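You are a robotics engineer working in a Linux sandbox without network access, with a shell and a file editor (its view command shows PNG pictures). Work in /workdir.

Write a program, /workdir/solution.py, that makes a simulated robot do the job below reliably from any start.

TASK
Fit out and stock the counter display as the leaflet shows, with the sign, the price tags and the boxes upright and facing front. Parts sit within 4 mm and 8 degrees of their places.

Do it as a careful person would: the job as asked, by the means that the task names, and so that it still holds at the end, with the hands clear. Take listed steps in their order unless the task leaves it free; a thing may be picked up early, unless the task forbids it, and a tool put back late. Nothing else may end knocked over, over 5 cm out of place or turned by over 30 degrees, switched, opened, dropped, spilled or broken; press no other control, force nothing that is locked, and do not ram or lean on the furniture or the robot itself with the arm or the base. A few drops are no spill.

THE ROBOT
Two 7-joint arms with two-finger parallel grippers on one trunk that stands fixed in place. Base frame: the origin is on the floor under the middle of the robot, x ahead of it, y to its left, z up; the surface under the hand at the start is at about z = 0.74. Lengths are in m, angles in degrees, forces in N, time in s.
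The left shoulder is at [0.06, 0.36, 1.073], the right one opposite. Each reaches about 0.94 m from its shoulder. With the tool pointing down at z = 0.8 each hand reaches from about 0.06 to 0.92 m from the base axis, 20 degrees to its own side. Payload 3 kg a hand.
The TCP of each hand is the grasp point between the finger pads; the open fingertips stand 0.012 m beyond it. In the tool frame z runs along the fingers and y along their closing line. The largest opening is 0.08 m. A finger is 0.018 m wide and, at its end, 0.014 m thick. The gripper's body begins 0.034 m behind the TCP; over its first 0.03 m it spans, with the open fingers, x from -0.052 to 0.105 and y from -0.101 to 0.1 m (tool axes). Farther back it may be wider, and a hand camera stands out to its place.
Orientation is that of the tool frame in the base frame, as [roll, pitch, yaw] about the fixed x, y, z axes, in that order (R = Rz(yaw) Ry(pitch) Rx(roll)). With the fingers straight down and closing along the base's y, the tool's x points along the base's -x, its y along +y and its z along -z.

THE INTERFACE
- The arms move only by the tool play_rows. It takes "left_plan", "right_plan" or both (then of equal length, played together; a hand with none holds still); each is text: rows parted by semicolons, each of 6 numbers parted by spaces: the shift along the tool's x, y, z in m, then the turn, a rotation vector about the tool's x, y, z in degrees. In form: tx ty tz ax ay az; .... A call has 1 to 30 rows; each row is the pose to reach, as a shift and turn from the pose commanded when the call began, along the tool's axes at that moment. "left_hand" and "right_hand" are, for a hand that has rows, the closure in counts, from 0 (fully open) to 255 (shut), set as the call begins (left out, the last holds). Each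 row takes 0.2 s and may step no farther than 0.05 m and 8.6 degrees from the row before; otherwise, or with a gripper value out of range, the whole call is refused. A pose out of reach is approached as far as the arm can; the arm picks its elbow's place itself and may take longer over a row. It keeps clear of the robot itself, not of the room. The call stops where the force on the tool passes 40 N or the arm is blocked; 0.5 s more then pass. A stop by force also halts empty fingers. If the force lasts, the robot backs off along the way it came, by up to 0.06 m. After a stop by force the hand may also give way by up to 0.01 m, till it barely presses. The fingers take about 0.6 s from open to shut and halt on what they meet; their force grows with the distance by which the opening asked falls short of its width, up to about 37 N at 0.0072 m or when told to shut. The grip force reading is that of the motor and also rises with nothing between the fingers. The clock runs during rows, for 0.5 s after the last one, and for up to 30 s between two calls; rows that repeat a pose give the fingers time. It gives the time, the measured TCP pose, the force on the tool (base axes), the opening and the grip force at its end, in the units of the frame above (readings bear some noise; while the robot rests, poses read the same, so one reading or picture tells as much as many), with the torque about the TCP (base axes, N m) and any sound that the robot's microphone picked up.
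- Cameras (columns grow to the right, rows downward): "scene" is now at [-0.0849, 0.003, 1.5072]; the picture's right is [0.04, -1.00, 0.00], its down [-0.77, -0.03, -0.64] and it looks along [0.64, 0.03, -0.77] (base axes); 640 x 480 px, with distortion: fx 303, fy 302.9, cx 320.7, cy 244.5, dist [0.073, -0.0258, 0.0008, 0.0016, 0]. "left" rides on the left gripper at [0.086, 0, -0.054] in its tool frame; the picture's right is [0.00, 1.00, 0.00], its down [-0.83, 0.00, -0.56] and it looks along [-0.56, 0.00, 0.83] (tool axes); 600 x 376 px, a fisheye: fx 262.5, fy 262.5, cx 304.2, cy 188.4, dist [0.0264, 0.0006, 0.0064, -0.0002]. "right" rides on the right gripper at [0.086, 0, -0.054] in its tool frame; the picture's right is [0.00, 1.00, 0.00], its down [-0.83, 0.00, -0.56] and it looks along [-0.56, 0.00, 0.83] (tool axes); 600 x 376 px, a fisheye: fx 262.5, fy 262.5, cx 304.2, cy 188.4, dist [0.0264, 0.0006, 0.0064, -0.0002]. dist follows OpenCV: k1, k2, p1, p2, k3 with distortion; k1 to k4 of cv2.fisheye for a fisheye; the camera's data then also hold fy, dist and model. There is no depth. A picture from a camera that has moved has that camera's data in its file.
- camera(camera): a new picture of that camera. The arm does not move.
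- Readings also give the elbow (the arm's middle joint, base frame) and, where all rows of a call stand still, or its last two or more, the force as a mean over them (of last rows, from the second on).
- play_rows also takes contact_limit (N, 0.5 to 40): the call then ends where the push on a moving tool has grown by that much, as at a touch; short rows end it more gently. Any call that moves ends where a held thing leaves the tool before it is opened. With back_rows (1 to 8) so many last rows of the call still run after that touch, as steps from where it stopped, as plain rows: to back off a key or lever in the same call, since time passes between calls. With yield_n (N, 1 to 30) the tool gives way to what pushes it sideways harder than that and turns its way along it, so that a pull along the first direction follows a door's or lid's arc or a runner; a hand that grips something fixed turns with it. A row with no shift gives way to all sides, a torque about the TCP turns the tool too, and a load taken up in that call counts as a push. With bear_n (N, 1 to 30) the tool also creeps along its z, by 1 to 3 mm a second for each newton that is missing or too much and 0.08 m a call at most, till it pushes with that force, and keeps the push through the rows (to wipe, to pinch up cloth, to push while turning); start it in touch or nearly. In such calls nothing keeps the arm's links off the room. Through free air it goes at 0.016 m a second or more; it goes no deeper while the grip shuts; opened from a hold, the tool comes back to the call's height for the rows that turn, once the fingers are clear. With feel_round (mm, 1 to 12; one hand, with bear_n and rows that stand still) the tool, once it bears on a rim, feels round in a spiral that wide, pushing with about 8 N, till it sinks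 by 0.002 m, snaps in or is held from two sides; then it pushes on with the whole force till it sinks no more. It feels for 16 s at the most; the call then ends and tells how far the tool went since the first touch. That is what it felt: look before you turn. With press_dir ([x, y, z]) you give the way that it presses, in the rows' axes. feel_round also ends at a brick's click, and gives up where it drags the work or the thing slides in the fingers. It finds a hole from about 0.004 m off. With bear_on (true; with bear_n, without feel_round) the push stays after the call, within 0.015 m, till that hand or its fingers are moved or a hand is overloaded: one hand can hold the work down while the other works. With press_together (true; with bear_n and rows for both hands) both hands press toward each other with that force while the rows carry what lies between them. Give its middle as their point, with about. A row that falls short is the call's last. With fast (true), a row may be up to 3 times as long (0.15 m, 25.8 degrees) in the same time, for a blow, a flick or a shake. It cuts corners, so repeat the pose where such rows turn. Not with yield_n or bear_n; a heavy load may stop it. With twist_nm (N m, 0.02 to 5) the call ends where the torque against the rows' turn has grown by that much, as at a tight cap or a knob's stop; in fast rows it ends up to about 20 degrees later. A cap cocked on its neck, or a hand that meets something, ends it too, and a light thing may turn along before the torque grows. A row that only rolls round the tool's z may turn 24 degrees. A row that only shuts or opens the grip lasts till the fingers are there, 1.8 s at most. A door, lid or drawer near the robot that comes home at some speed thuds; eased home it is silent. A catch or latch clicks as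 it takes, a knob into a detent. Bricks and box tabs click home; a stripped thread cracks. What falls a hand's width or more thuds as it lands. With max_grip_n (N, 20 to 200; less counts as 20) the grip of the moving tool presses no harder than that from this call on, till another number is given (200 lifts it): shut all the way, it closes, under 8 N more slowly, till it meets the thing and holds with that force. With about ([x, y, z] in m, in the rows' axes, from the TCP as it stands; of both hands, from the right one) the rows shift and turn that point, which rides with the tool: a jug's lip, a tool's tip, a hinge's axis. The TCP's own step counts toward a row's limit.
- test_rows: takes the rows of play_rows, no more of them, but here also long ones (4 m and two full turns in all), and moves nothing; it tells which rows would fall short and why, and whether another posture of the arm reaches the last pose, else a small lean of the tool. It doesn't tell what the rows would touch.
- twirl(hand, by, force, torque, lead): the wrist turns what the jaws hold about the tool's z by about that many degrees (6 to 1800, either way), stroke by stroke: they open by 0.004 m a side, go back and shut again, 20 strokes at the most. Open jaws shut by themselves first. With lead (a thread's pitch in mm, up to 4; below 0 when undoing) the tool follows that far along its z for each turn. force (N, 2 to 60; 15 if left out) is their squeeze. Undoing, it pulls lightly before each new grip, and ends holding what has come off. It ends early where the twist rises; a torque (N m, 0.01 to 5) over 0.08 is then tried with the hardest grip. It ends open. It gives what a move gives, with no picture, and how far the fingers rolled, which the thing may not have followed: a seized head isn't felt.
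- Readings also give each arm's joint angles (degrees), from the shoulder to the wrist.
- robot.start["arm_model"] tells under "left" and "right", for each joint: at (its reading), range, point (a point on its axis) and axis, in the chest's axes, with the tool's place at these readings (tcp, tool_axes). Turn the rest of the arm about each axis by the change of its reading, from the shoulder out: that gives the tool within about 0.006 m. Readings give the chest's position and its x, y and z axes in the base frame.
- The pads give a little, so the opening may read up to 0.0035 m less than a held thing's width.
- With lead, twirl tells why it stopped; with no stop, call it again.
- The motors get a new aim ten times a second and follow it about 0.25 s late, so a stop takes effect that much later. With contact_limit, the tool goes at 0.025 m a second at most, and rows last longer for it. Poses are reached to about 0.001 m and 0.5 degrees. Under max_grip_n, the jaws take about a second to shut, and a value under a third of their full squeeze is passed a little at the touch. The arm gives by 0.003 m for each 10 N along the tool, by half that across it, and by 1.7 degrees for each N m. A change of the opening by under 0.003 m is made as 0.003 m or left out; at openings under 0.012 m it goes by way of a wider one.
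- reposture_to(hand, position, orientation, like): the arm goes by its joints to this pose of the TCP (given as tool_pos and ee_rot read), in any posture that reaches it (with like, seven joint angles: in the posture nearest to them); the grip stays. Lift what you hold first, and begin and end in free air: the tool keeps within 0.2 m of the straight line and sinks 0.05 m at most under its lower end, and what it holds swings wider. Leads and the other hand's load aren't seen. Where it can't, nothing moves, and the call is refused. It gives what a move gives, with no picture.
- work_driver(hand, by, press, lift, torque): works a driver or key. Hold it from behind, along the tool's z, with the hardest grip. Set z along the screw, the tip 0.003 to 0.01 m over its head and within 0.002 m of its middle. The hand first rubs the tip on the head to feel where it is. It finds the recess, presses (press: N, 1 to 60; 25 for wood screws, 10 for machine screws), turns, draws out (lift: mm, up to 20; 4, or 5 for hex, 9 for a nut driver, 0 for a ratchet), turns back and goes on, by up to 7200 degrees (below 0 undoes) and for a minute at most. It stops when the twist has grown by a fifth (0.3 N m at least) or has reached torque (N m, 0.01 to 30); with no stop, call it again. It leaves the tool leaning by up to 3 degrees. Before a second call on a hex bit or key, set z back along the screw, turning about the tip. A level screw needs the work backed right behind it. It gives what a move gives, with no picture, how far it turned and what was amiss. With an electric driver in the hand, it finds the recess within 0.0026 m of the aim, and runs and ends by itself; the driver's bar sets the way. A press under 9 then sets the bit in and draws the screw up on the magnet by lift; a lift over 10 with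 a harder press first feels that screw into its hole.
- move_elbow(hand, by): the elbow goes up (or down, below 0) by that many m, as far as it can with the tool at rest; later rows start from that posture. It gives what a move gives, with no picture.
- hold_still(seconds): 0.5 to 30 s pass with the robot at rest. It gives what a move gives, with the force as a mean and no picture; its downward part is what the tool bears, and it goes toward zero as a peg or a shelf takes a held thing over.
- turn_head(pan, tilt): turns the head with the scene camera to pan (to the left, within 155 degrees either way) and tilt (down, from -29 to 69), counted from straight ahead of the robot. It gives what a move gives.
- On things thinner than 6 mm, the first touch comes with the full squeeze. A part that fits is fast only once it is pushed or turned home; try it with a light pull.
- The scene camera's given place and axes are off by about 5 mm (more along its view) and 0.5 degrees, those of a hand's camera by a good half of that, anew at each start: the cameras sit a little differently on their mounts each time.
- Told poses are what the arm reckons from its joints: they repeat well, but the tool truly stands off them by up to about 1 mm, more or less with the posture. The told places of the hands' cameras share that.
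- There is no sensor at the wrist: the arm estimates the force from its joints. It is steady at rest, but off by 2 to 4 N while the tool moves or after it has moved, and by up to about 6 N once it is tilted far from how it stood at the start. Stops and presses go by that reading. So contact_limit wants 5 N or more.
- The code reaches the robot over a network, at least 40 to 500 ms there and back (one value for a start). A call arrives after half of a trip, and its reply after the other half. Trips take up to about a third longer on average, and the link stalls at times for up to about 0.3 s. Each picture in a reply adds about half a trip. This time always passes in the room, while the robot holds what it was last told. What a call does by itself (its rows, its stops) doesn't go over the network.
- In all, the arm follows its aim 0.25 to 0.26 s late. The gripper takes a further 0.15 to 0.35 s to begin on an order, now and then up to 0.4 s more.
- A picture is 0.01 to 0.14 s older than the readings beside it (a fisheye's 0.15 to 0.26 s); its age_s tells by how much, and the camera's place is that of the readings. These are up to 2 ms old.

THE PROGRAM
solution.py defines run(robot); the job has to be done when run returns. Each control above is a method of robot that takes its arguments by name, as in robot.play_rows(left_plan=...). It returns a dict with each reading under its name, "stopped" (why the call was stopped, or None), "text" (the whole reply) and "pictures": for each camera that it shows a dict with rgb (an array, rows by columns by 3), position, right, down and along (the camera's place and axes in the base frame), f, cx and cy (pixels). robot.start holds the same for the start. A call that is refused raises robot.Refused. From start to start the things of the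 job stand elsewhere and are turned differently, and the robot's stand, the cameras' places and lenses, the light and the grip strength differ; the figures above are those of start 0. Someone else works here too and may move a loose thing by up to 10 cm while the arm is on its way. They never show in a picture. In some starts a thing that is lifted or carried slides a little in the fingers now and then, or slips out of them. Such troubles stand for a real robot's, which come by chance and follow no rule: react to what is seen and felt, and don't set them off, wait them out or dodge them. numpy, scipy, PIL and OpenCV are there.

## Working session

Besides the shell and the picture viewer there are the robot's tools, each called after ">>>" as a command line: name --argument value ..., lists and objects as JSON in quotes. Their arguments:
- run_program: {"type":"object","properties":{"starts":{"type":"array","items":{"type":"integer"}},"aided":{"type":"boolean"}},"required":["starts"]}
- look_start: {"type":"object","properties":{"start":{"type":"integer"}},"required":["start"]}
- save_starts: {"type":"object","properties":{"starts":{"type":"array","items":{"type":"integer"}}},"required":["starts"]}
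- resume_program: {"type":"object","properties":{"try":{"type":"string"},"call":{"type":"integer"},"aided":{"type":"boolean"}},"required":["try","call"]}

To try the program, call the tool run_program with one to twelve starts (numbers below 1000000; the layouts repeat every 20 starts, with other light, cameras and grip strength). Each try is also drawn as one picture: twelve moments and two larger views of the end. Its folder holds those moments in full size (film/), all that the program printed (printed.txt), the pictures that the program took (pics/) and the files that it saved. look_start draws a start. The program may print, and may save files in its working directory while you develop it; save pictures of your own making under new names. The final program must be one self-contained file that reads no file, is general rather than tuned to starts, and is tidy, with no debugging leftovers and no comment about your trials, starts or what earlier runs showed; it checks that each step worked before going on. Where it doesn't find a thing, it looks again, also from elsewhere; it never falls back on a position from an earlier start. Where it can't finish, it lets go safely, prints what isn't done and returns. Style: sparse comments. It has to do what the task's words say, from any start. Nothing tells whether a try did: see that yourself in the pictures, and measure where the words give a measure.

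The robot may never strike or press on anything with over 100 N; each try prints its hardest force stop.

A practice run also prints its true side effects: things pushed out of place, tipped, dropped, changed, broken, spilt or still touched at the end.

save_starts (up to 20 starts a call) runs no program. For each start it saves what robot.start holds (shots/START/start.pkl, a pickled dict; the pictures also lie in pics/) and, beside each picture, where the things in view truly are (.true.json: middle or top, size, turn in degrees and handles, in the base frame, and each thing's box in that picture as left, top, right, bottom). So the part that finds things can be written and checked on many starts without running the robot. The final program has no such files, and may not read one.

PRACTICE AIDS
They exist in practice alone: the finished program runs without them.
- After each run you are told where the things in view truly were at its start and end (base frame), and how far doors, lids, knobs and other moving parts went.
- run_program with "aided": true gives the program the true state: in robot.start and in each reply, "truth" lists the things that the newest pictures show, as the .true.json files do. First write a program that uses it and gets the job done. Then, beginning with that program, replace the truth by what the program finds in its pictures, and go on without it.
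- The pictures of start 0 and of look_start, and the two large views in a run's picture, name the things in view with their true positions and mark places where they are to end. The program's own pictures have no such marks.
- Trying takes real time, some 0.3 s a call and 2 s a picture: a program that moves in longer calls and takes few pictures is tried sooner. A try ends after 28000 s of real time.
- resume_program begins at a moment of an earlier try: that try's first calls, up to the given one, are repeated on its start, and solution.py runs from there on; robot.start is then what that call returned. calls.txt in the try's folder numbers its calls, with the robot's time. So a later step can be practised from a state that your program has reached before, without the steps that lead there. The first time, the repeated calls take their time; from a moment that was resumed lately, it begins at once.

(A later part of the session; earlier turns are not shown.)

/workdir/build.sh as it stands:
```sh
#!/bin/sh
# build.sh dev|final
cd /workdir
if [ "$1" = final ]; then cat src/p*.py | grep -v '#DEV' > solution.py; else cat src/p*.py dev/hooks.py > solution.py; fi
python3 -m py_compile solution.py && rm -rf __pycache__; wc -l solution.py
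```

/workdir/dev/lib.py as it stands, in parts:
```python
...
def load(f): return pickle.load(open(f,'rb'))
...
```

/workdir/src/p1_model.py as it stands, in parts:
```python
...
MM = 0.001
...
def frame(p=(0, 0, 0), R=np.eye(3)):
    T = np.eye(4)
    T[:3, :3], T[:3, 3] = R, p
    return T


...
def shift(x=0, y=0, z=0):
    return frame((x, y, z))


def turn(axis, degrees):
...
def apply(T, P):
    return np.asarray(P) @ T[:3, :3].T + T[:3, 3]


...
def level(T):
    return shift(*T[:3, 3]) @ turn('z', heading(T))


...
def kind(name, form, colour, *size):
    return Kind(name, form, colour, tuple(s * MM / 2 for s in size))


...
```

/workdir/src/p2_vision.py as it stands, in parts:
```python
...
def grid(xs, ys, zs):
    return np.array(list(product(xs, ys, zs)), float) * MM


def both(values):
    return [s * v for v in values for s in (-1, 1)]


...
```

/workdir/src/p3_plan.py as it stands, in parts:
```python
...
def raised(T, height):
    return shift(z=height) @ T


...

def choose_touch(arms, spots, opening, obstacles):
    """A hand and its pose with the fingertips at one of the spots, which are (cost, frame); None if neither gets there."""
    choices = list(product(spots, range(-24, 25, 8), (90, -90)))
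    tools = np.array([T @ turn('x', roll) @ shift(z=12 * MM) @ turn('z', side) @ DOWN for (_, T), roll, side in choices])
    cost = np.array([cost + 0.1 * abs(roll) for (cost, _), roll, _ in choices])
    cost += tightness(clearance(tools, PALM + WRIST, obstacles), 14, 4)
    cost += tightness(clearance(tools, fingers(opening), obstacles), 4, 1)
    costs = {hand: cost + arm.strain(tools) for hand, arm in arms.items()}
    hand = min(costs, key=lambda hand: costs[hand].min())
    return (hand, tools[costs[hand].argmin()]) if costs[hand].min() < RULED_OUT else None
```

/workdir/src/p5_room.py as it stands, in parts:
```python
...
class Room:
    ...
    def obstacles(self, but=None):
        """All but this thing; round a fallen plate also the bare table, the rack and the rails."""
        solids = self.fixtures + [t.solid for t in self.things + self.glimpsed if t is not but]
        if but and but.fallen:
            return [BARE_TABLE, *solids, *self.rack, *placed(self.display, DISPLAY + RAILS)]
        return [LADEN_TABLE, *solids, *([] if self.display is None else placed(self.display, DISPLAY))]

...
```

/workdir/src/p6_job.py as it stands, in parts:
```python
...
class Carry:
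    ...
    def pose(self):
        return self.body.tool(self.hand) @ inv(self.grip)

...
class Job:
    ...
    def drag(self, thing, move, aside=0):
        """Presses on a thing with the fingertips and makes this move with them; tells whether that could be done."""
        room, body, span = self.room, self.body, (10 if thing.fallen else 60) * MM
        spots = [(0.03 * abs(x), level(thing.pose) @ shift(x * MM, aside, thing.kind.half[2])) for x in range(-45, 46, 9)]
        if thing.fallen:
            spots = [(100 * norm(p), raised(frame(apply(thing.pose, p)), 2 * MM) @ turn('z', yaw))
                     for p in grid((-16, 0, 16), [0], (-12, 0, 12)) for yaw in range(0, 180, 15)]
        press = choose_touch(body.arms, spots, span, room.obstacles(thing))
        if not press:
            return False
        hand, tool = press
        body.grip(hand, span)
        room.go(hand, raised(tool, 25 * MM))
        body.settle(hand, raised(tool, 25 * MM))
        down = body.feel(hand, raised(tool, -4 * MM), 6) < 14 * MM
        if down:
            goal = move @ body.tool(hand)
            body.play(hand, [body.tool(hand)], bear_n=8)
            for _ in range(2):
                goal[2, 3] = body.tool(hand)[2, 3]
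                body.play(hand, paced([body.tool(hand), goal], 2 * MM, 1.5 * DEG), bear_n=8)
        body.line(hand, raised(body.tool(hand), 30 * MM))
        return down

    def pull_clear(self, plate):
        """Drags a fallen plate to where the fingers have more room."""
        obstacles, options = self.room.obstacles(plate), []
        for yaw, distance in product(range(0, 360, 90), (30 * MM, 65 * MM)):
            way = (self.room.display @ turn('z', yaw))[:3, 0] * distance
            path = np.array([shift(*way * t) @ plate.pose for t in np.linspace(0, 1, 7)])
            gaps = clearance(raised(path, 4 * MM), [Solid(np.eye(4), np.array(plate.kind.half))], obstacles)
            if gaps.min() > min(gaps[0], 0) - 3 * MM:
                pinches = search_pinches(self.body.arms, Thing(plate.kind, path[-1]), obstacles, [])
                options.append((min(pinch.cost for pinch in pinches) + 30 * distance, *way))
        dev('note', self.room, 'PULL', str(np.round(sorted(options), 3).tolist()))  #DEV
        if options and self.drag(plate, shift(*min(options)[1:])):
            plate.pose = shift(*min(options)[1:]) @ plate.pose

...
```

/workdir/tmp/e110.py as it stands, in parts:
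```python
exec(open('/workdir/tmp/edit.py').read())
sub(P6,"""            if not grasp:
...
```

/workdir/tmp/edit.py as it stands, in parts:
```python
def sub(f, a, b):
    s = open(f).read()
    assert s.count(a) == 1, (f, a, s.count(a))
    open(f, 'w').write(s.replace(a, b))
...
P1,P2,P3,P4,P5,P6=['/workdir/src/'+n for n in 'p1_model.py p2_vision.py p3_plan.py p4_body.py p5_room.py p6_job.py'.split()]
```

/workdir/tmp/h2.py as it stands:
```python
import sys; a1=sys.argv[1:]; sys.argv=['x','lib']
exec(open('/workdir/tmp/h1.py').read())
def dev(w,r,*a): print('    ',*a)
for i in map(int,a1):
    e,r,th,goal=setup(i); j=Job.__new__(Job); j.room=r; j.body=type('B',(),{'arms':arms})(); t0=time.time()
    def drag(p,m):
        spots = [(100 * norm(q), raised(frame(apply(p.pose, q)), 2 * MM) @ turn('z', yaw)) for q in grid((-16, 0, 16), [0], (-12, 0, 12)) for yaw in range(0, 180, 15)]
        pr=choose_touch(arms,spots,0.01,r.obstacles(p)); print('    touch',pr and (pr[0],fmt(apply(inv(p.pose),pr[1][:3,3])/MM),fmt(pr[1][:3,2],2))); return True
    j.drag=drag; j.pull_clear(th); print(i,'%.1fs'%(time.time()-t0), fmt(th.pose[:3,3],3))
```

View /workdir/start0/pics/000_scene.png

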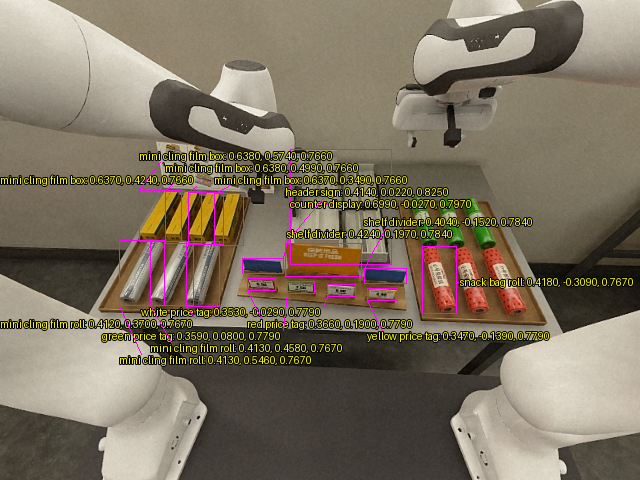

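```bash
cd /workdir; cat > tmp/e111.py <<'E'
exec(open('/workdir/tmp/edit.py').read())
sub(P6,"""        room, body, span = self.room, self.body, (10 if thing.fallen else 60) * MM
        spots = [(0.03 * abs(x), level(thing.pose) @ shift(x * MM, aside, thing.kind.half[2])) for x in range(-45, 46, 9)]
        if thing.fallen:
            spots = [(100 * norm(p), raised(frame(apply(thing.pose, p)), 2 * MM) @ turn('z', yaw))
                     for p in grid((-16, 0, 16), [0], (-12, 0, 12)) for yaw in range(0, 180, 15)]
        press = choose_touch(body.arms, spots, span, room.obstacles(thing))
""","""        room, body, span = self.room, self.body, 0 if thing.fallen else 60 * MM
        press = choose_touch(body.arms, top_spots(thing, aside), span, room.obstacles(thing))
""")
sub(P3,"""def choose_touch(""","""def top_spots(thing, aside):
    \"\"\"Frames for the fingertips on top of a thing, with their costs.\"\"\"
    if not thing.fallen:
        return [(0.03 * abs(x), level(thing.pose) @ shift(x * MM, aside, thing.kind.half[2])) for x in range(-45, 46, 9)]
    points = grid(both([16]) + [0], [0], both([12]) + [0])
    return [(100 * norm(p) + lean / 10, raised(frame(apply(thing.pose, p)), (4 + lean / 4) * MM) @ turn('z', yaw) @ turn('y', lean))
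            for p, yaw, lean in product(points, range(0, 360, 20), (0, 15, 30))]


def choose_touch(""")
sub(P6,"""            if gaps.min() > min(gaps[0], 0) - 3 * MM:
""","""            inland = way[0] > -15 * MM or any(path[-1, 0, 3] > slot.pose[0, 3] + 40 * MM for slot in self.room.rack)
            if inland and gaps.min() > min(gaps[0], 0) - 3 * MM:
""")
E
python3 tmp/e111.py; sed -i 's/^        spots = .*/        spots=top_spots(p,0)/; s/spots,0.01,/spots,0,/' tmp/h2.py; python3 tmp/h2.py 5 18 22; cat src/p4_body.py
```

```text
     PULL [[4.983, -0.065, 0.003, -0.0], [7.759, -0.003, -0.065, -0.0], [62.4, -0.03, 0.001, -0.0], [75.369, -0.001, -0.03, -0.0]]
    touch ('left', '[3.4 -19.3 -0.6]', '[0.13 0.22 -0.97]')
5 22.4s [0.496 -0.025 0.777]
     PULL [[4.454, -0.005, -0.065, 0.0], [16.476, -0.002, -0.03, 0.0]]
    touch ('left', '[2.5 -18.9 4.3]', '[0.20 0.17 -0.97]')
18 13.2s [0.510 -0.086 0.775]
     PULL [[107.451, -0.002, -0.065, -0.0], [108.111, -0.001, -0.03, -0.0], [279.42, 0.001, 0.03, 0.0], [279.948, 0.002, 0.065, 0.0]]
    touch ('left', '[-0.5 -14.6 -5.9]', '[-0.27 0.05 -0.96]')
22 18.0s [0.426 0.080 0.763]


# ---------------------------------------------------------------- moving and looking

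class Setback(Exception):
    """A step went wrong; another attempt may still succeed."""


def twist(T):
    """The tool's turn about the vertical, in degrees from DOWN."""
    M = T @ DOWN
    return np.arctan2(M[1, 0] - M[0, 1], M[0, 0] + M[1, 1]) / DEG


def paced(path, stride, swing=7 * DEG):
    """Poses along a path, a stride or a swing apart at most, easing in and out."""
    steps = [offset(A, B) for A, B in zip(path, path[1:])]
    effort = np.cumsum([0] + [max(norm(d[:3]) / stride, norm(d[3:]) / swing) + 1e-9 for d in steps])
    if effort[-1] > 3 and stride > 0.01:
        shares = np.r_[0.3, 0.7, np.ones(int(np.ceil(effort[-1])) - 2), 0.7, 0.3]
    else:
        shares = np.ones(int(np.ceil(effort[-1])))
    marks = np.interp(np.cumsum(shares) / shares.sum() * effort[-1], effort, np.arange(len(path)))
    return [path[k] @ nudge(steps[k] * (m - k)) for m, k in zip(marks, np.minimum(marks.astype(int), len(steps) - 1))]


class Body:
    """The robot's controls in terms of poses."""

    def __init__(self, robot):
        self.robot, self.reading = robot, robot.start
        self.arms = {hand: Arm(robot.start, hand) for hand in HANDS}
        self.mounts = {hand: np.eye(4) for hand in HANDS}
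        self.biases = {hand: np.zeros(3) for hand in HANDS}
        self.whites = {}
        self.lenses = {hand: View(robot.start['pictures'][hand], hand=hand, opening=OPEN) for hand in HANDS}

    def call(self, control, **arguments):
        try:
            self.reading = {**self.reading, **getattr(self.robot, control)(**arguments)}
        except self.robot.Refused as refusal:
            raise Setback(f'{control} was refused ({refusal})')
        return self.reading

    def tool(self, hand):
        """The tool's pose, in agreement with the told place of its camera."""
        R = Rotation.from_euler('xyz', self.reading[hand + '_ee_rot'], degrees=True).as_matrix()
        return frame(self.reading[hand + '_tool_pos'] + self.biases[hand], R)

    def opening(self, hand):
        return self.reading[hand + '_opening']

    def look(self, camera):
        picture = self.call('camera', camera=camera)['pictures'][camera]
        if camera == 'scene':
            return View(picture)
        view = View(picture, self.mounts[camera], self.whites.get(camera), camera, self.opening(camera))
        self.biases[camera] += 0.4 * (view.tool - self.tool(camera))[:3, 3].clip(-1.5 * MM, 1.5 * MM)
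        return view

    def play(self, hand, poses, opening=None, rest=2, **options):
        """Goes through the poses and rests; tells why the move was stopped, or None."""
        poses = list(poses) + [poses[-1]] * rest
        if opening is not None:
            options[hand + '_hand'] = int(round(255 * np.clip(1 - opening / OPEN, 0, 1)))
        for chunk in np.array_split(poses, int(np.ceil(len(poses) / 22))):
            rows = [offset(self.tool(hand), T) / [1, 1, 1, DEG, DEG, DEG] for T in chunk]
            options[hand + '_plan'] = '; '.join(' '.join(f'{x:.5f}' for x in row) for row in rows)
            if self.call('play_rows', **options)['stopped']:
                return self.reading['stopped']
            if differ(self.tool(hand), chunk[-1], 15, 5):
                return f'the {hand} arm fell short'
        return None

    def follow(self, hand, path, stride):
        stopped = self.play(hand, paced(path, stride))
        if stopped:
            raise Setback(stopped)

    def line(self, hand, *poses, stride=0.01):
        self.follow(hand, [self.tool(hand), *poses], stride)

    def settle(self, hand, pose):
        for _ in range(3):
            if not differ(self.tool(hand), pose, 0.35, 0.2):
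                break
            self.line(hand, pose)

    def feel(self, hand, pose, limit, stride=2.5 * MM):
        """Creeps toward pose until a touch; tells how far short it stopped."""
        self.play(hand, paced([self.tool(hand), pose], stride), rest=1, contact_limit=limit)
        return norm(self.tool(hand)[:3, 3] - pose[:3, 3])

    def grip(self, hand, opening):
        self.play(hand, [self.tool(hand)], opening, rest=5)

    def reaches(self, hand, pose):
        return self.arms[hand].strain(pose[None])[0] < RULED_OUT

    def route(self, hand, goal, obstacles, load):
        """A path to goal by way of the joints, no higher than the obstacles ask."""
        arm, start, best = self.arms[hand], self.tool(hand), None
        for height in (0, 0.9, 0.95, 1.0, 1.05, 1.1, 1.15, 1.2):
            ups = [raised(T, max(height - T[2, 3], 0)) for T in (start, goal)]
            stops = arm.solve(np.array([start, blend(start, ups[0], 0.5), *ups, blend(goal, ups[1], 0.5), goal]))[0]
            q = np.concatenate([np.linspace(a, b, int(abs(b - a).max() / (2 * DEG)) + 2) for a, b in zip(stops, stops[1:])])
            path = arm.forward(q)[0]
            gap = clearance(path, hand_solids(self.opening(hand)), obstacles)
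            if load:
                gap = np.minimum(gap, clearance(path @ load.pose, [load._replace(pose=np.eye(4))], obstacles))
            gone = np.cumsum(np.r_[0, norm(np.diff(path[:, :3, 3], axis=0), axis=1)])
            wanted = np.minimum(np.minimum(gap[0] + 0.15 * gone, gap[-1] + 0.15 * (gone[-1] - gone)), 0.025)
            lack = (wanted - gap).max()
            if best is None or lack < best[0] - 1 * MM:
                best = lack, [start, *path[1:-1], goal], gap.min() - min(gap[0], gap[-1], 0)
            if lack < 2 * MM:
                break
        if best[2] < -1 * MM:
            raise Setback('there is no free way')
        return best[1]

    def travel(self, hand, goal, obstacles, load=None):
        """Moves through free air, holding load (a solid in the tool's frame) if there is one."""
        self.follow(hand, self.route(hand, goal, obstacles, load), 0.042)

    def untwist(self, hand):
        """Brings a drifted elbow back up; call it in free air."""
        if abs(self.reading[hand + '_joint angles'][2]) > 25:
            like = self.arms[hand].solve(self.tool(hand)[None])[0][0] / DEG
            with suppress(Setback):
                self.call('reposture_to', hand=hand, position=list(self.reading[hand + '_tool_pos']),
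                          orientation=list(self.reading[hand + '_ee_rot']), like=like.tolist())
                self.call('hold_still', seconds=1)  # the arm still sways, and pictures lag behind

    def vantages(self, hand, centre, points, distance, yaw, asides, obstacles, shun):
        """Tool poses from which the camera sees the points, preferably not from the eye shun, as (cost, pose)."""
        poses, costs = [], []
        for dyaw, lean, slant, aside, far in product([0, 180] + both([25, 50, 90, 135]), (0, 15, -15, -30),
                                                     (23, 35), asides, (1, 1.3)):
            T = turn('z', yaw + dyaw) @ turn('y', lean) @ DOWN
            ray = unit(np.array([-np.sin(slant * DEG), aside, np.cos(slant * DEG)]))
            poses.append(shift(*centre) @ T @ shift(*(-far * distance * ray - CAMERA[:3, 3])))
            costs.append(abs(dyaw) / 60 + abs(lean) / 20 + (slant - 23) / 20 + 3 * (far - 1) + 0.5 * asides.index(aside))
        poses = np.array(poses)
        costs = costs + self.arms[hand].strain(poses) + tightness(clearance(poses, hand_solids(OPEN), obstacles), 50, 20)
        if shun is not None:
            costs += 6 * ramp(norm((poses @ CAMERA)[:, :3, 3] - shun, axis=1), 0.12, 0.04)
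        lens, found = self.lenses[hand], []
        for k in np.argsort(costs)[:40]:
            if costs[k] < min([RULED_OUT] + [cost for cost, _ in found]):
                lens.pose = poses[k] @ CAMERA
                found.append((costs[k] + 10 * (1 - lens.shows(points, obstacles).mean()), poses[k]))
        return found
```

```bash
cd /workdir; ./build.sh dev; cat dev/drops2.py >> solution.py; python3 -m py_compile solution.py; rm -rf __pycache__; cp -r src src_v28a
```

```text
2244 solution.py
```

>>> run_program --starts '[20,25,26,27,29,31]' --aided true

```text
start 20: the program ran to its end; ended at 3270 s after 1363 calls; force stops 0; side effects: none; picture: runs/060_start20/film.png
truly, at the start (base frame, m): counter display middle [0.699, -0.027, 0.797], turned 1.0 degrees; white price tag middle [0.353, -0.029, 0.779], turned -93.0 degrees; red price tag middle [0.366, 0.19, 0.779], turned -93.0 degrees; yellow price tag middle [0.347, -0.139, 0.779], turned -93.0 degrees; green price tag middle [0.359, 0.08, 0.779], turned -93.0 degrees; shelf divider middle [0.424, 0.197, 0.784], turned -93.0 degrees; shelf divider middle [0.404, -0.153, 0.784], turned -93.0 degrees; header sign middle [0.414, 0.022, 0.825], turned -93.0 degrees; mini cling film roll middle [0.412, 0.369, 0.767], turned 2.0 degrees; mini cling film roll middle [0.413, 0.457, 0.767], turned -2.0 degrees; mini cling film roll middle [0.413, 0.545, 0.767], turned 1.0 degrees; mini cling film box middle [0.637, 0.348, 0.766], turned 1.0 degrees; mini cling film box middle [0.638, 0.423, 0.766], turned -1.0 degrees; mini cling film box middle [0.638, 0.498, 0.766], turned 0.0 degrees; mini cling film box middle [0.638, 0.573, 0.766], turned -2.0 degrees; snack bag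 roll middle [0.418, -0.309, 0.767], turned -177.0 degrees
truly, at the end (base frame, m): counter display middle [0.699, -0.027, 0.797], turned 1.0 degrees; white price tag middle [0.591, -0.176, 0.777], turned 1.0 degrees; red price tag middle [0.814, -0.171, 0.777], turned 1.0 degrees; yellow price tag middle [0.587, -0.028, 0.838], turned -179.0 degrees; green price tag middle [0.811, -0.023, 0.838], turned -179.0 degrees; shelf divider middle [0.7, -0.101, 0.798], turned 91.0 degrees; shelf divider middle [0.697, 0.047, 0.859], turned -89.0 degrees; header sign middle [0.696, 0.12, 0.9], turned 1.0 degrees; mini cling film roll middle [0.412, 0.369, 0.767], turned 2.0 degrees; mini cling film roll middle [0.413, 0.457, 0.767], turned -2.0 degrees; mini cling film roll middle [0.413, 0.545, 0.767], turned 1.0 degrees; mini cling film box middle [0.637, 0.348, 0.766], turned 1.0 degrees; mini cling film box middle [0.638, 0.423, 0.766], turned -1.0 degrees; mini cling film box middle [0.638, 0.498, 0.766], turned 0.0 degrees; mini cling film box middle [0.638, 0.573, 0.766], turned -2.0 degrees; snack bag roll middle [0.418, -0.309, 0.767], turned -177.0 degrees
upper divider: dropped
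lower divider: the right arm fell short
yellow tag: dropped
yellow tag: it is not where it was put
green tag: dropped
green tag: the fingers missed it
green tag: the fingers met something
white tag: dropped
red tag: dropped
red tag: the fingers met something
[('upper divider', True), ('lower divider', True), ('yellow tag', True), ('green tag', True), ('white tag', True), ('red tag', True)]

start 25: the program ran to its end; ended at 2103 s after 875 calls; force stops 1, the hardest at 43 N; side effects: none; picture: runs/060_start25/film.png
truly, at the start (base frame, m): counter display middle [0.577, 0.054, 0.797], turned -91.0 degrees; white price tag middle [0.316, -0.004, 0.779], turned -88.0 degrees; red price tag middle [0.309, 0.216, 0.779], turned -88.0 degrees; yellow price tag middle [0.319, -0.114, 0.779], turned -88.0 degrees; green price tag middle [0.312, 0.106, 0.779], turned -88.0 degrees; shelf divider middle [0.367, 0.228, 0.784], turned -88.0 degrees; shelf divider middle [0.378, -0.122, 0.784], turned -88.0 degrees; header sign middle [0.372, 0.053, 0.825], turned -88.0 degrees; mini cling film roll middle [0.414, 0.41, 0.767], turned 0.0 degrees; mini cling film roll middle [0.417, 0.498, 0.767], turned -4.0 degrees; mini cling film roll middle [0.42, 0.586, 0.767], turned -1.0 degrees; mini cling film box middle [0.639, 0.382, 0.766], turned -1.0 degrees; mini cling film box middle [0.641, 0.457, 0.766], turned -3.0 degrees; mini cling film box middle [0.643, 0.532, 0.766], turned -1.0 degrees; mini cling film box middle [0.646, 0.607, 0.766], turned -3.0 degrees; snack bag roll middle [0.452, -0.283, 0.767], turned -178.0 degrees
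truly, at the end (base frame, m): counter display middle [0.578, 0.049, 0.797], turned -91.0 degrees; white price tag middle [0.433, 0.164, 0.777], turned -91.0 degrees; red price tag middle [0.43, -0.062, 0.777], turned 89.0 degrees; yellow price tag middle [0.581, 0.161, 0.838], turned 89.0 degrees; green price tag middle [0.577, -0.063, 0.838], turned 89.0 degrees; shelf divider middle [0.505, 0.051, 0.798], turned -1.0 degrees; shelf divider middle [0.652, 0.049, 0.859], turned 179.0 degrees; header sign middle [0.725, 0.047, 0.9], turned -91.0 degrees; mini cling film roll middle [0.414, 0.41, 0.767], turned 0.0 degrees; mini cling film roll middle [0.417, 0.498, 0.767], turned -4.0 degrees; mini cling film roll middle [0.42, 0.586, 0.767], turned -1.0 degrees; mini cling film box middle [0.639, 0.382, 0.766], turned -1.0 degrees; mini cling film box middle [0.641, 0.457, 0.766], turned -3.0 degrees; mini cling film box middle [0.643, 0.532, 0.766], turned -1.0 degrees; mini cling film box middle [0.646, 0.607, 0.766], turned -3.0 degrees; snack bag roll middle [0.452, -0.283, 0.767], turned -178.0 degrees
lower divider: dropped
lower divider: the fingers missed it
yellow tag: dropped
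green tag: dropped
white tag: dropped
red tag: dropped
[('lower divider', True), ('yellow tag', True), ('green tag', True), ('white tag', True), ('red tag', True)]

start 26: the program ran to its end; ended at 1381 s after 527 calls; force stops 0; side effects: none; picture: runs/060_start26/film.png
truly, at the start (base frame, m): counter display middle [0.584, 0.145, 0.797], turned -91.0 degrees; white price tag middle [0.314, 0.073, 0.779], turned -90.0 degrees; red price tag middle [0.314, 0.293, 0.779], turned -90.0 degrees; yellow price tag middle [0.314, -0.037, 0.779], turned -90.0 degrees; green price tag middle [0.314, 0.183, 0.779], turned -90.0 degrees; shelf divider middle [0.372, 0.303, 0.784], turned -90.0 degrees; shelf divider middle [0.372, -0.047, 0.784], turned -90.0 degrees; header sign middle [0.372, 0.128, 0.825], turned -90.0 degrees; mini cling film roll middle [0.412, 0.467, 0.767], turned 0.0 degrees; mini cling film roll middle [0.415, 0.555, 0.767], turned -4.0 degrees; mini cling film roll middle [0.417, 0.643, 0.767], turned -1.0 degrees; mini cling film box middle [0.637, 0.44, 0.766], turned -1.0 degrees; mini cling film box middle [0.639, 0.515, 0.766], turned -3.0 degrees; mini cling film box middle [0.641, 0.59, 0.766], turned -1.0 degrees; mini cling film box middle [0.643, 0.665, 0.766], turned -3.0 degrees; snack bag roll middle [0.428, -0.205, 0.767], turned 178.0 degrees
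truly, at the end (base frame, m): counter display middle [0.585, 0.144, 0.797], turned -90.0 degrees; white price tag middle [0.439, 0.258, 0.777], turned -91.0 degrees; red price tag middle [0.437, 0.033, 0.777], turned -90.0 degrees; yellow price tag middle [0.587, 0.257, 0.838], turned 90.0 degrees; green price tag middle [0.585, 0.033, 0.838], turned -90.0 degrees; shelf divider middle [0.511, 0.145, 0.798], turned 0.0 degrees; shelf divider middle [0.659, 0.144, 0.859], turned 180.0 degrees; header sign middle [0.732, 0.143, 0.9], turned -90.0 degrees; mini cling film roll middle [0.412, 0.467, 0.767], turned 0.0 degrees; mini cling film roll middle [0.415, 0.555, 0.767], turned -4.0 degrees; mini cling film roll middle [0.417, 0.643, 0.767], turned -1.0 degrees; mini cling film box middle [0.637, 0.44, 0.766], turned -1.0 degrees; mini cling film box middle [0.639, 0.515, 0.766], turned -3.0 degrees; mini cling film box middle [0.641, 0.59, 0.766], turned -1.0 degrees; mini cling film box middle [0.643, 0.665, 0.766], turned -3.0 degrees; snack bag roll middle [0.428, -0.205, 0.767], turned 178.0 degrees
yellow tag: dropped
yellow tag: no hand could lift it
white tag: dropped
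[('yellow tag', True), ('white tag', True)]

start 27: the program ran to its end; ended at 1228 s after 479 calls; force stops 0; side effects: none; picture: runs/060_start27/film.png
truly, at the start (base frame, m): counter display middle [0.741, 0.135, 0.797], turned 2.0 degrees; white price tag middle [0.305, 0.07, 0.779], turned -89.0 degrees; red price tag middle [0.302, 0.29, 0.779], turned -89.0 degrees; yellow price tag middle [0.306, -0.04, 0.779], turned -89.0 degrees; green price tag middle [0.303, 0.18, 0.779], turned -89.0 degrees; shelf divider middle [0.36, 0.301, 0.784], turned -89.0 degrees; shelf divider middle [0.364, -0.049, 0.784], turned -89.0 degrees; header sign middle [0.362, 0.126, 0.825], turned -89.0 degrees; mini cling film roll middle [0.401, 0.456, 0.767], turned 1.0 degrees; mini cling film roll middle [0.403, 0.544, 0.767], turned -3.0 degrees; mini cling film roll middle [0.405, 0.632, 0.767], turned 0.0 degrees; mini cling film box middle [0.626, 0.43, 0.766], turned 0.0 degrees; mini cling film box middle [0.627, 0.505, 0.766], turned -2.0 degrees; mini cling film box middle [0.629, 0.58, 0.766], turned -1.0 degrees; mini cling film box middle [0.631, 0.655, 0.766], turned -3.0 degrees; snack bag roll middle [0.467, -0.212, 0.767], turned -177.0 degrees
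truly, at the end (base frame, m): counter display middle [0.741, 0.135, 0.797], turned 2.0 degrees; white price tag middle [0.634, -0.016, 0.777], turned 2.0 degrees; red price tag middle [0.859, -0.007, 0.777], turned -178.0 degrees; yellow price tag middle [0.627, 0.132, 0.838], turned 2.0 degrees; green price tag middle [0.854, 0.141, 0.838], turned 2.0 degrees; shelf divider middle [0.738, 0.209, 0.859], turned 92.0 degrees; shelf divider middle [0.744, 0.061, 0.798], turned -88.0 degrees; header sign middle [0.736, 0.28, 0.9], turned 2.0 degrees; mini cling film roll middle [0.401, 0.456, 0.767], turned 1.0 degrees; mini cling film roll middle [0.403, 0.544, 0.767], turned -3.0 degrees; mini cling film roll middle [0.405, 0.632, 0.767], turned 0.0 degrees; mini cling film box middle [0.626, 0.43, 0.766], turned 0.0 degrees; mini cling film box middle [0.627, 0.505, 0.766], turned -2.0 degrees; mini cling film box middle [0.629, 0.58, 0.766], turned -1.0 degrees; mini cling film box middle [0.631, 0.655, 0.766], turned -3.0 degrees; snack bag roll middle [0.467, -0.212, 0.767], turned -177.0 degrees
lower divider: dropped
white tag: dropped
red tag: dropped
[('lower divider', True), ('white tag', True), ('red tag', True)]

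start 29: the program ran to its end; ended at 2021 s after 819 calls; force stops 0; side effects: none; picture: runs/060_start29/film.png
truly, at the start (base frame, m): counter display middle [0.631, 0.111, 0.797], turned -90.0 degrees; white price tag middle [0.367, 0.069, 0.779], turned -90.0 degrees; red price tag middle [0.368, 0.289, 0.779], turned -90.0 degrees; yellow price tag middle [0.367, -0.041, 0.779], turned -90.0 degrees; green price tag middle [0.368, 0.179, 0.779], turned -90.0 degrees; shelf divider middle [0.426, 0.299, 0.784], turned -90.0 degrees; shelf divider middle [0.425, -0.051, 0.784], turned -90.0 degrees; header sign middle [0.425, 0.124, 0.825], turned -90.0 degrees; mini cling film roll middle [0.463, 0.45, 0.767], turned 3.0 degrees; mini cling film roll middle [0.462, 0.538, 0.767], turned -1.0 degrees; mini cling film roll middle [0.46, 0.626, 0.767], turned 2.0 degrees; mini cling film box middle [0.689, 0.434, 0.766], turned 2.0 degrees; mini cling film box middle [0.687, 0.509, 0.766], turned 0.0 degrees; mini cling film box middle [0.686, 0.584, 0.766], turned 2.0 degrees; mini cling film box middle [0.685, 0.659, 0.766], turned 0.0 degrees; snack bag roll middle [0.499, -0.198, 0.767], turned -178.0 degrees
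truly, at the end (base frame, m): counter display middle [0.631, 0.111, 0.797], turned -90.0 degrees; white price tag middle [0.463, 0.199, 0.761], turned -90.0 degrees; red price tag middle [0.485, -0.001, 0.777], turned -90.0 degrees; yellow price tag middle [0.632, 0.224, 0.838], turned -90.0 degrees; green price tag middle [0.632, -0.002, 0.838], turned -90.0 degrees; shelf divider middle [0.706, 0.111, 0.859], turned -180.0 degrees; shelf divider middle [0.558, 0.111, 0.798], turned -180.0 degrees; header sign middle [0.778, 0.11, 0.9], turned -90.0 degrees; mini cling film roll middle [0.463, 0.45, 0.767], turned 3.0 degrees; mini cling film roll middle [0.462, 0.538, 0.767], turned -1.0 degrees; mini cling film roll middle [0.46, 0.626, 0.767], turned 2.0 degrees; mini cling film box middle [0.689, 0.434, 0.766], turned 2.0 degrees; mini cling film box middle [0.687, 0.509, 0.766], turned 0.0 degrees; mini cling film box middle [0.686, 0.584, 0.766], turned 2.0 degrees; mini cling film box middle [0.685, 0.659, 0.766], turned 0.0 degrees; snack bag roll middle [0.499, -0.198, 0.767], turned -178.0 degrees
green tag: dropped
white tag: dropped
white tag: no hand can take it there
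white tag: no hand can take it there
white tag: no hand can take it there
white tag: no hand can take it there
white tag: no hand can take it there
white tag: no hand can take it there
white tag: no hand can take it there
white tag: no hand can take it there
white tag: no hand can take it there
[('green tag', True), ('white tag', False)]

start 31: the program ran to its end; ended at 2889 s after 1219 calls; force stops 0; side effects: none; picture: runs/060_start31/film.png
truly, at the start (base frame, m): counter display middle [0.632, 0.096, 0.797], turned -91.0 degrees; white price tag middle [0.373, 0.02, 0.779], turned -90.0 degrees; red price tag middle [0.373, 0.24, 0.779], turned -90.0 degrees; yellow price tag middle [0.373, -0.09, 0.779], turned -90.0 degrees; green price tag middle [0.373, 0.13, 0.779], turned -90.0 degrees; shelf divider middle [0.431, 0.25, 0.784], turned -90.0 degrees; shelf divider middle [0.431, -0.1, 0.784], turned -90.0 degrees; header sign middle [0.431, 0.075, 0.825], turned -90.0 degrees; mini cling film roll middle [0.469, 0.413, 0.767], turned 1.0 degrees; mini cling film roll middle [0.471, 0.501, 0.767], turned -3.0 degrees; mini cling film roll middle [0.473, 0.589, 0.767], turned 0.0 degrees; mini cling film box middle [0.693, 0.387, 0.766], turned 0.0 degrees; mini cling film box middle [0.695, 0.462, 0.766], turned -2.0 degrees; mini cling film box middle [0.697, 0.537, 0.766], turned -1.0 degrees; mini cling film box middle [0.698, 0.612, 0.766], turned -3.0 degrees; snack bag roll middle [0.464, -0.256, 0.767], turned -178.0 degrees
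truly, at the end (base frame, m): counter display middle [0.632, 0.096, 0.797], turned -91.0 degrees; white price tag middle [0.457, 0.141, 0.762], turned -90.0 degrees; red price tag middle [0.483, -0.013, 0.777], turned -91.0 degrees; yellow price tag middle [0.636, 0.209, 0.838], turned -91.0 degrees; green price tag middle [0.631, -0.016, 0.838], turned -91.0 degrees; shelf divider middle [0.558, 0.098, 0.798], turned -2.0 degrees; shelf divider middle [0.706, 0.095, 0.859], turned 179.0 degrees; header sign middle [0.779, 0.092, 0.9], turned -91.0 degrees; mini cling film roll middle [0.469, 0.413, 0.767], turned 1.0 degrees; mini cling film roll middle [0.471, 0.501, 0.767], turned -3.0 degrees; mini cling film roll middle [0.473, 0.589, 0.767], turned 0.0 degrees; mini cling film box middle [0.693, 0.387, 0.766], turned 0.0 degrees; mini cling film box middle [0.695, 0.462, 0.766], turned -2.0 degrees; mini cling film box middle [0.697, 0.537, 0.766], turned -1.0 degrees; mini cling film box middle [0.698, 0.612, 0.766], turned -3.0 degrees; snack bag roll middle [0.464, -0.256, 0.767], turned -178.0 degrees
lower divider: dropped
green tag: dropped
white tag: dropped
white tag: no hand can take it there
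white tag: no hand can take it there
white tag: no hand can take it there
white tag: no hand can take it there
white tag: no hand can take it there
white tag: no hand can take it there
white tag: no hand can take it there
white tag: no hand can take it there
white tag: no hand can take it there
[('lower divider', True), ('green tag', True), ('white tag', False)]
```

```bash
cd /workdir; grep FINAL runs/060_*/log.txt | cut -c1-400; cat dev/rl.sh; python3 - <<'E'
import pickle,glob
for r in sorted(glob.glob('/workdir/runs/060_*')):
    try:
        E,R=pickle.load(open(r+'/ev.pkl','rb'))
    except Exception as x: print(r,x); continue
    last={}
    for e in E:
        for t in e.get('truth') or []:
            if 'tag' in t['name']: last[t['name']]=t
    print(r[-8:],[(n[:3],t['yaw'],t['tilt']) for n,t in last.items()])
E
```

```text
runs/060_start20/log.txt:FINAL 10 unseen; red tag [-1.0 -1.0 -0.6]; sign [0.6 -0.3 1.2]
runs/060_start25/log.txt:FINAL 10 unseen; upper divider [-0.8 1.2 0.8]; green tag [-0.5 -1.3 0.2]
runs/060_start26/log.txt:FINAL 10 unseen; green tag [-1.5 -1.5 0.2]; red tag [-0.6 -1.6 -0.6]
runs/060_start27/log.txt:FINAL 10 unseen; sign [0.6 -2.2 1.1]; yellow tag [-1.5 -0.8 0.1]
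runs/060_start29/log.txt:FINAL 11 unseen; sign [0.9 -0.3 1.1]; yellow tag [-0.5 -1.3 0.1]
runs/060_start31/log.txt:FINAL 11 unseen; upper divider [-0.8 0.8 0.8]; sign [0.5 -0.2 1.2]
#!/bin/sh
# rl.sh RUNDIR [max lines per drop]
awk -v M=${2:-14} '/^DROP/{p=1;n=0} /^RESULT/{print; p=0} p && !/reposture|hold_still| scan |  pre p|CARRY.*dropped|SETBACK dropped|  down p|  sight p|  watch p|^$/ {if (n++<M) print}' $1/log.txt | cut -c1-150
_start20 [('whi', 1.0, 0), ('red', 1.0, 0), ('yel', -179.0, 180), ('gre', -179.0, 180)]
_start25 [('whi', -91.0, 0), ('red', 89.0, 180), ('yel', 89.0, 180), ('gre', 89.0, 180)]
_start26 [('whi', -91.0, 0), ('red', -90.0, 0), ('yel', 90.0, 180), ('gre', -90.0, 0)]
_start27 [('whi', 2.0, 0), ('red', -178.0, 180), ('yel', 2.0, 0), ('gre', 2.0, 0)]
_start29 [('whi', -90.0, 72), ('red', -90.0, 0), ('yel', -90.0, 0), ('gre', -90.0, 0)]
_start31 [('whi', -90.0, 42), ('red', -91.0, 0), ('yel', -91.0, 0), ('gre', -91.0, 0)]
```

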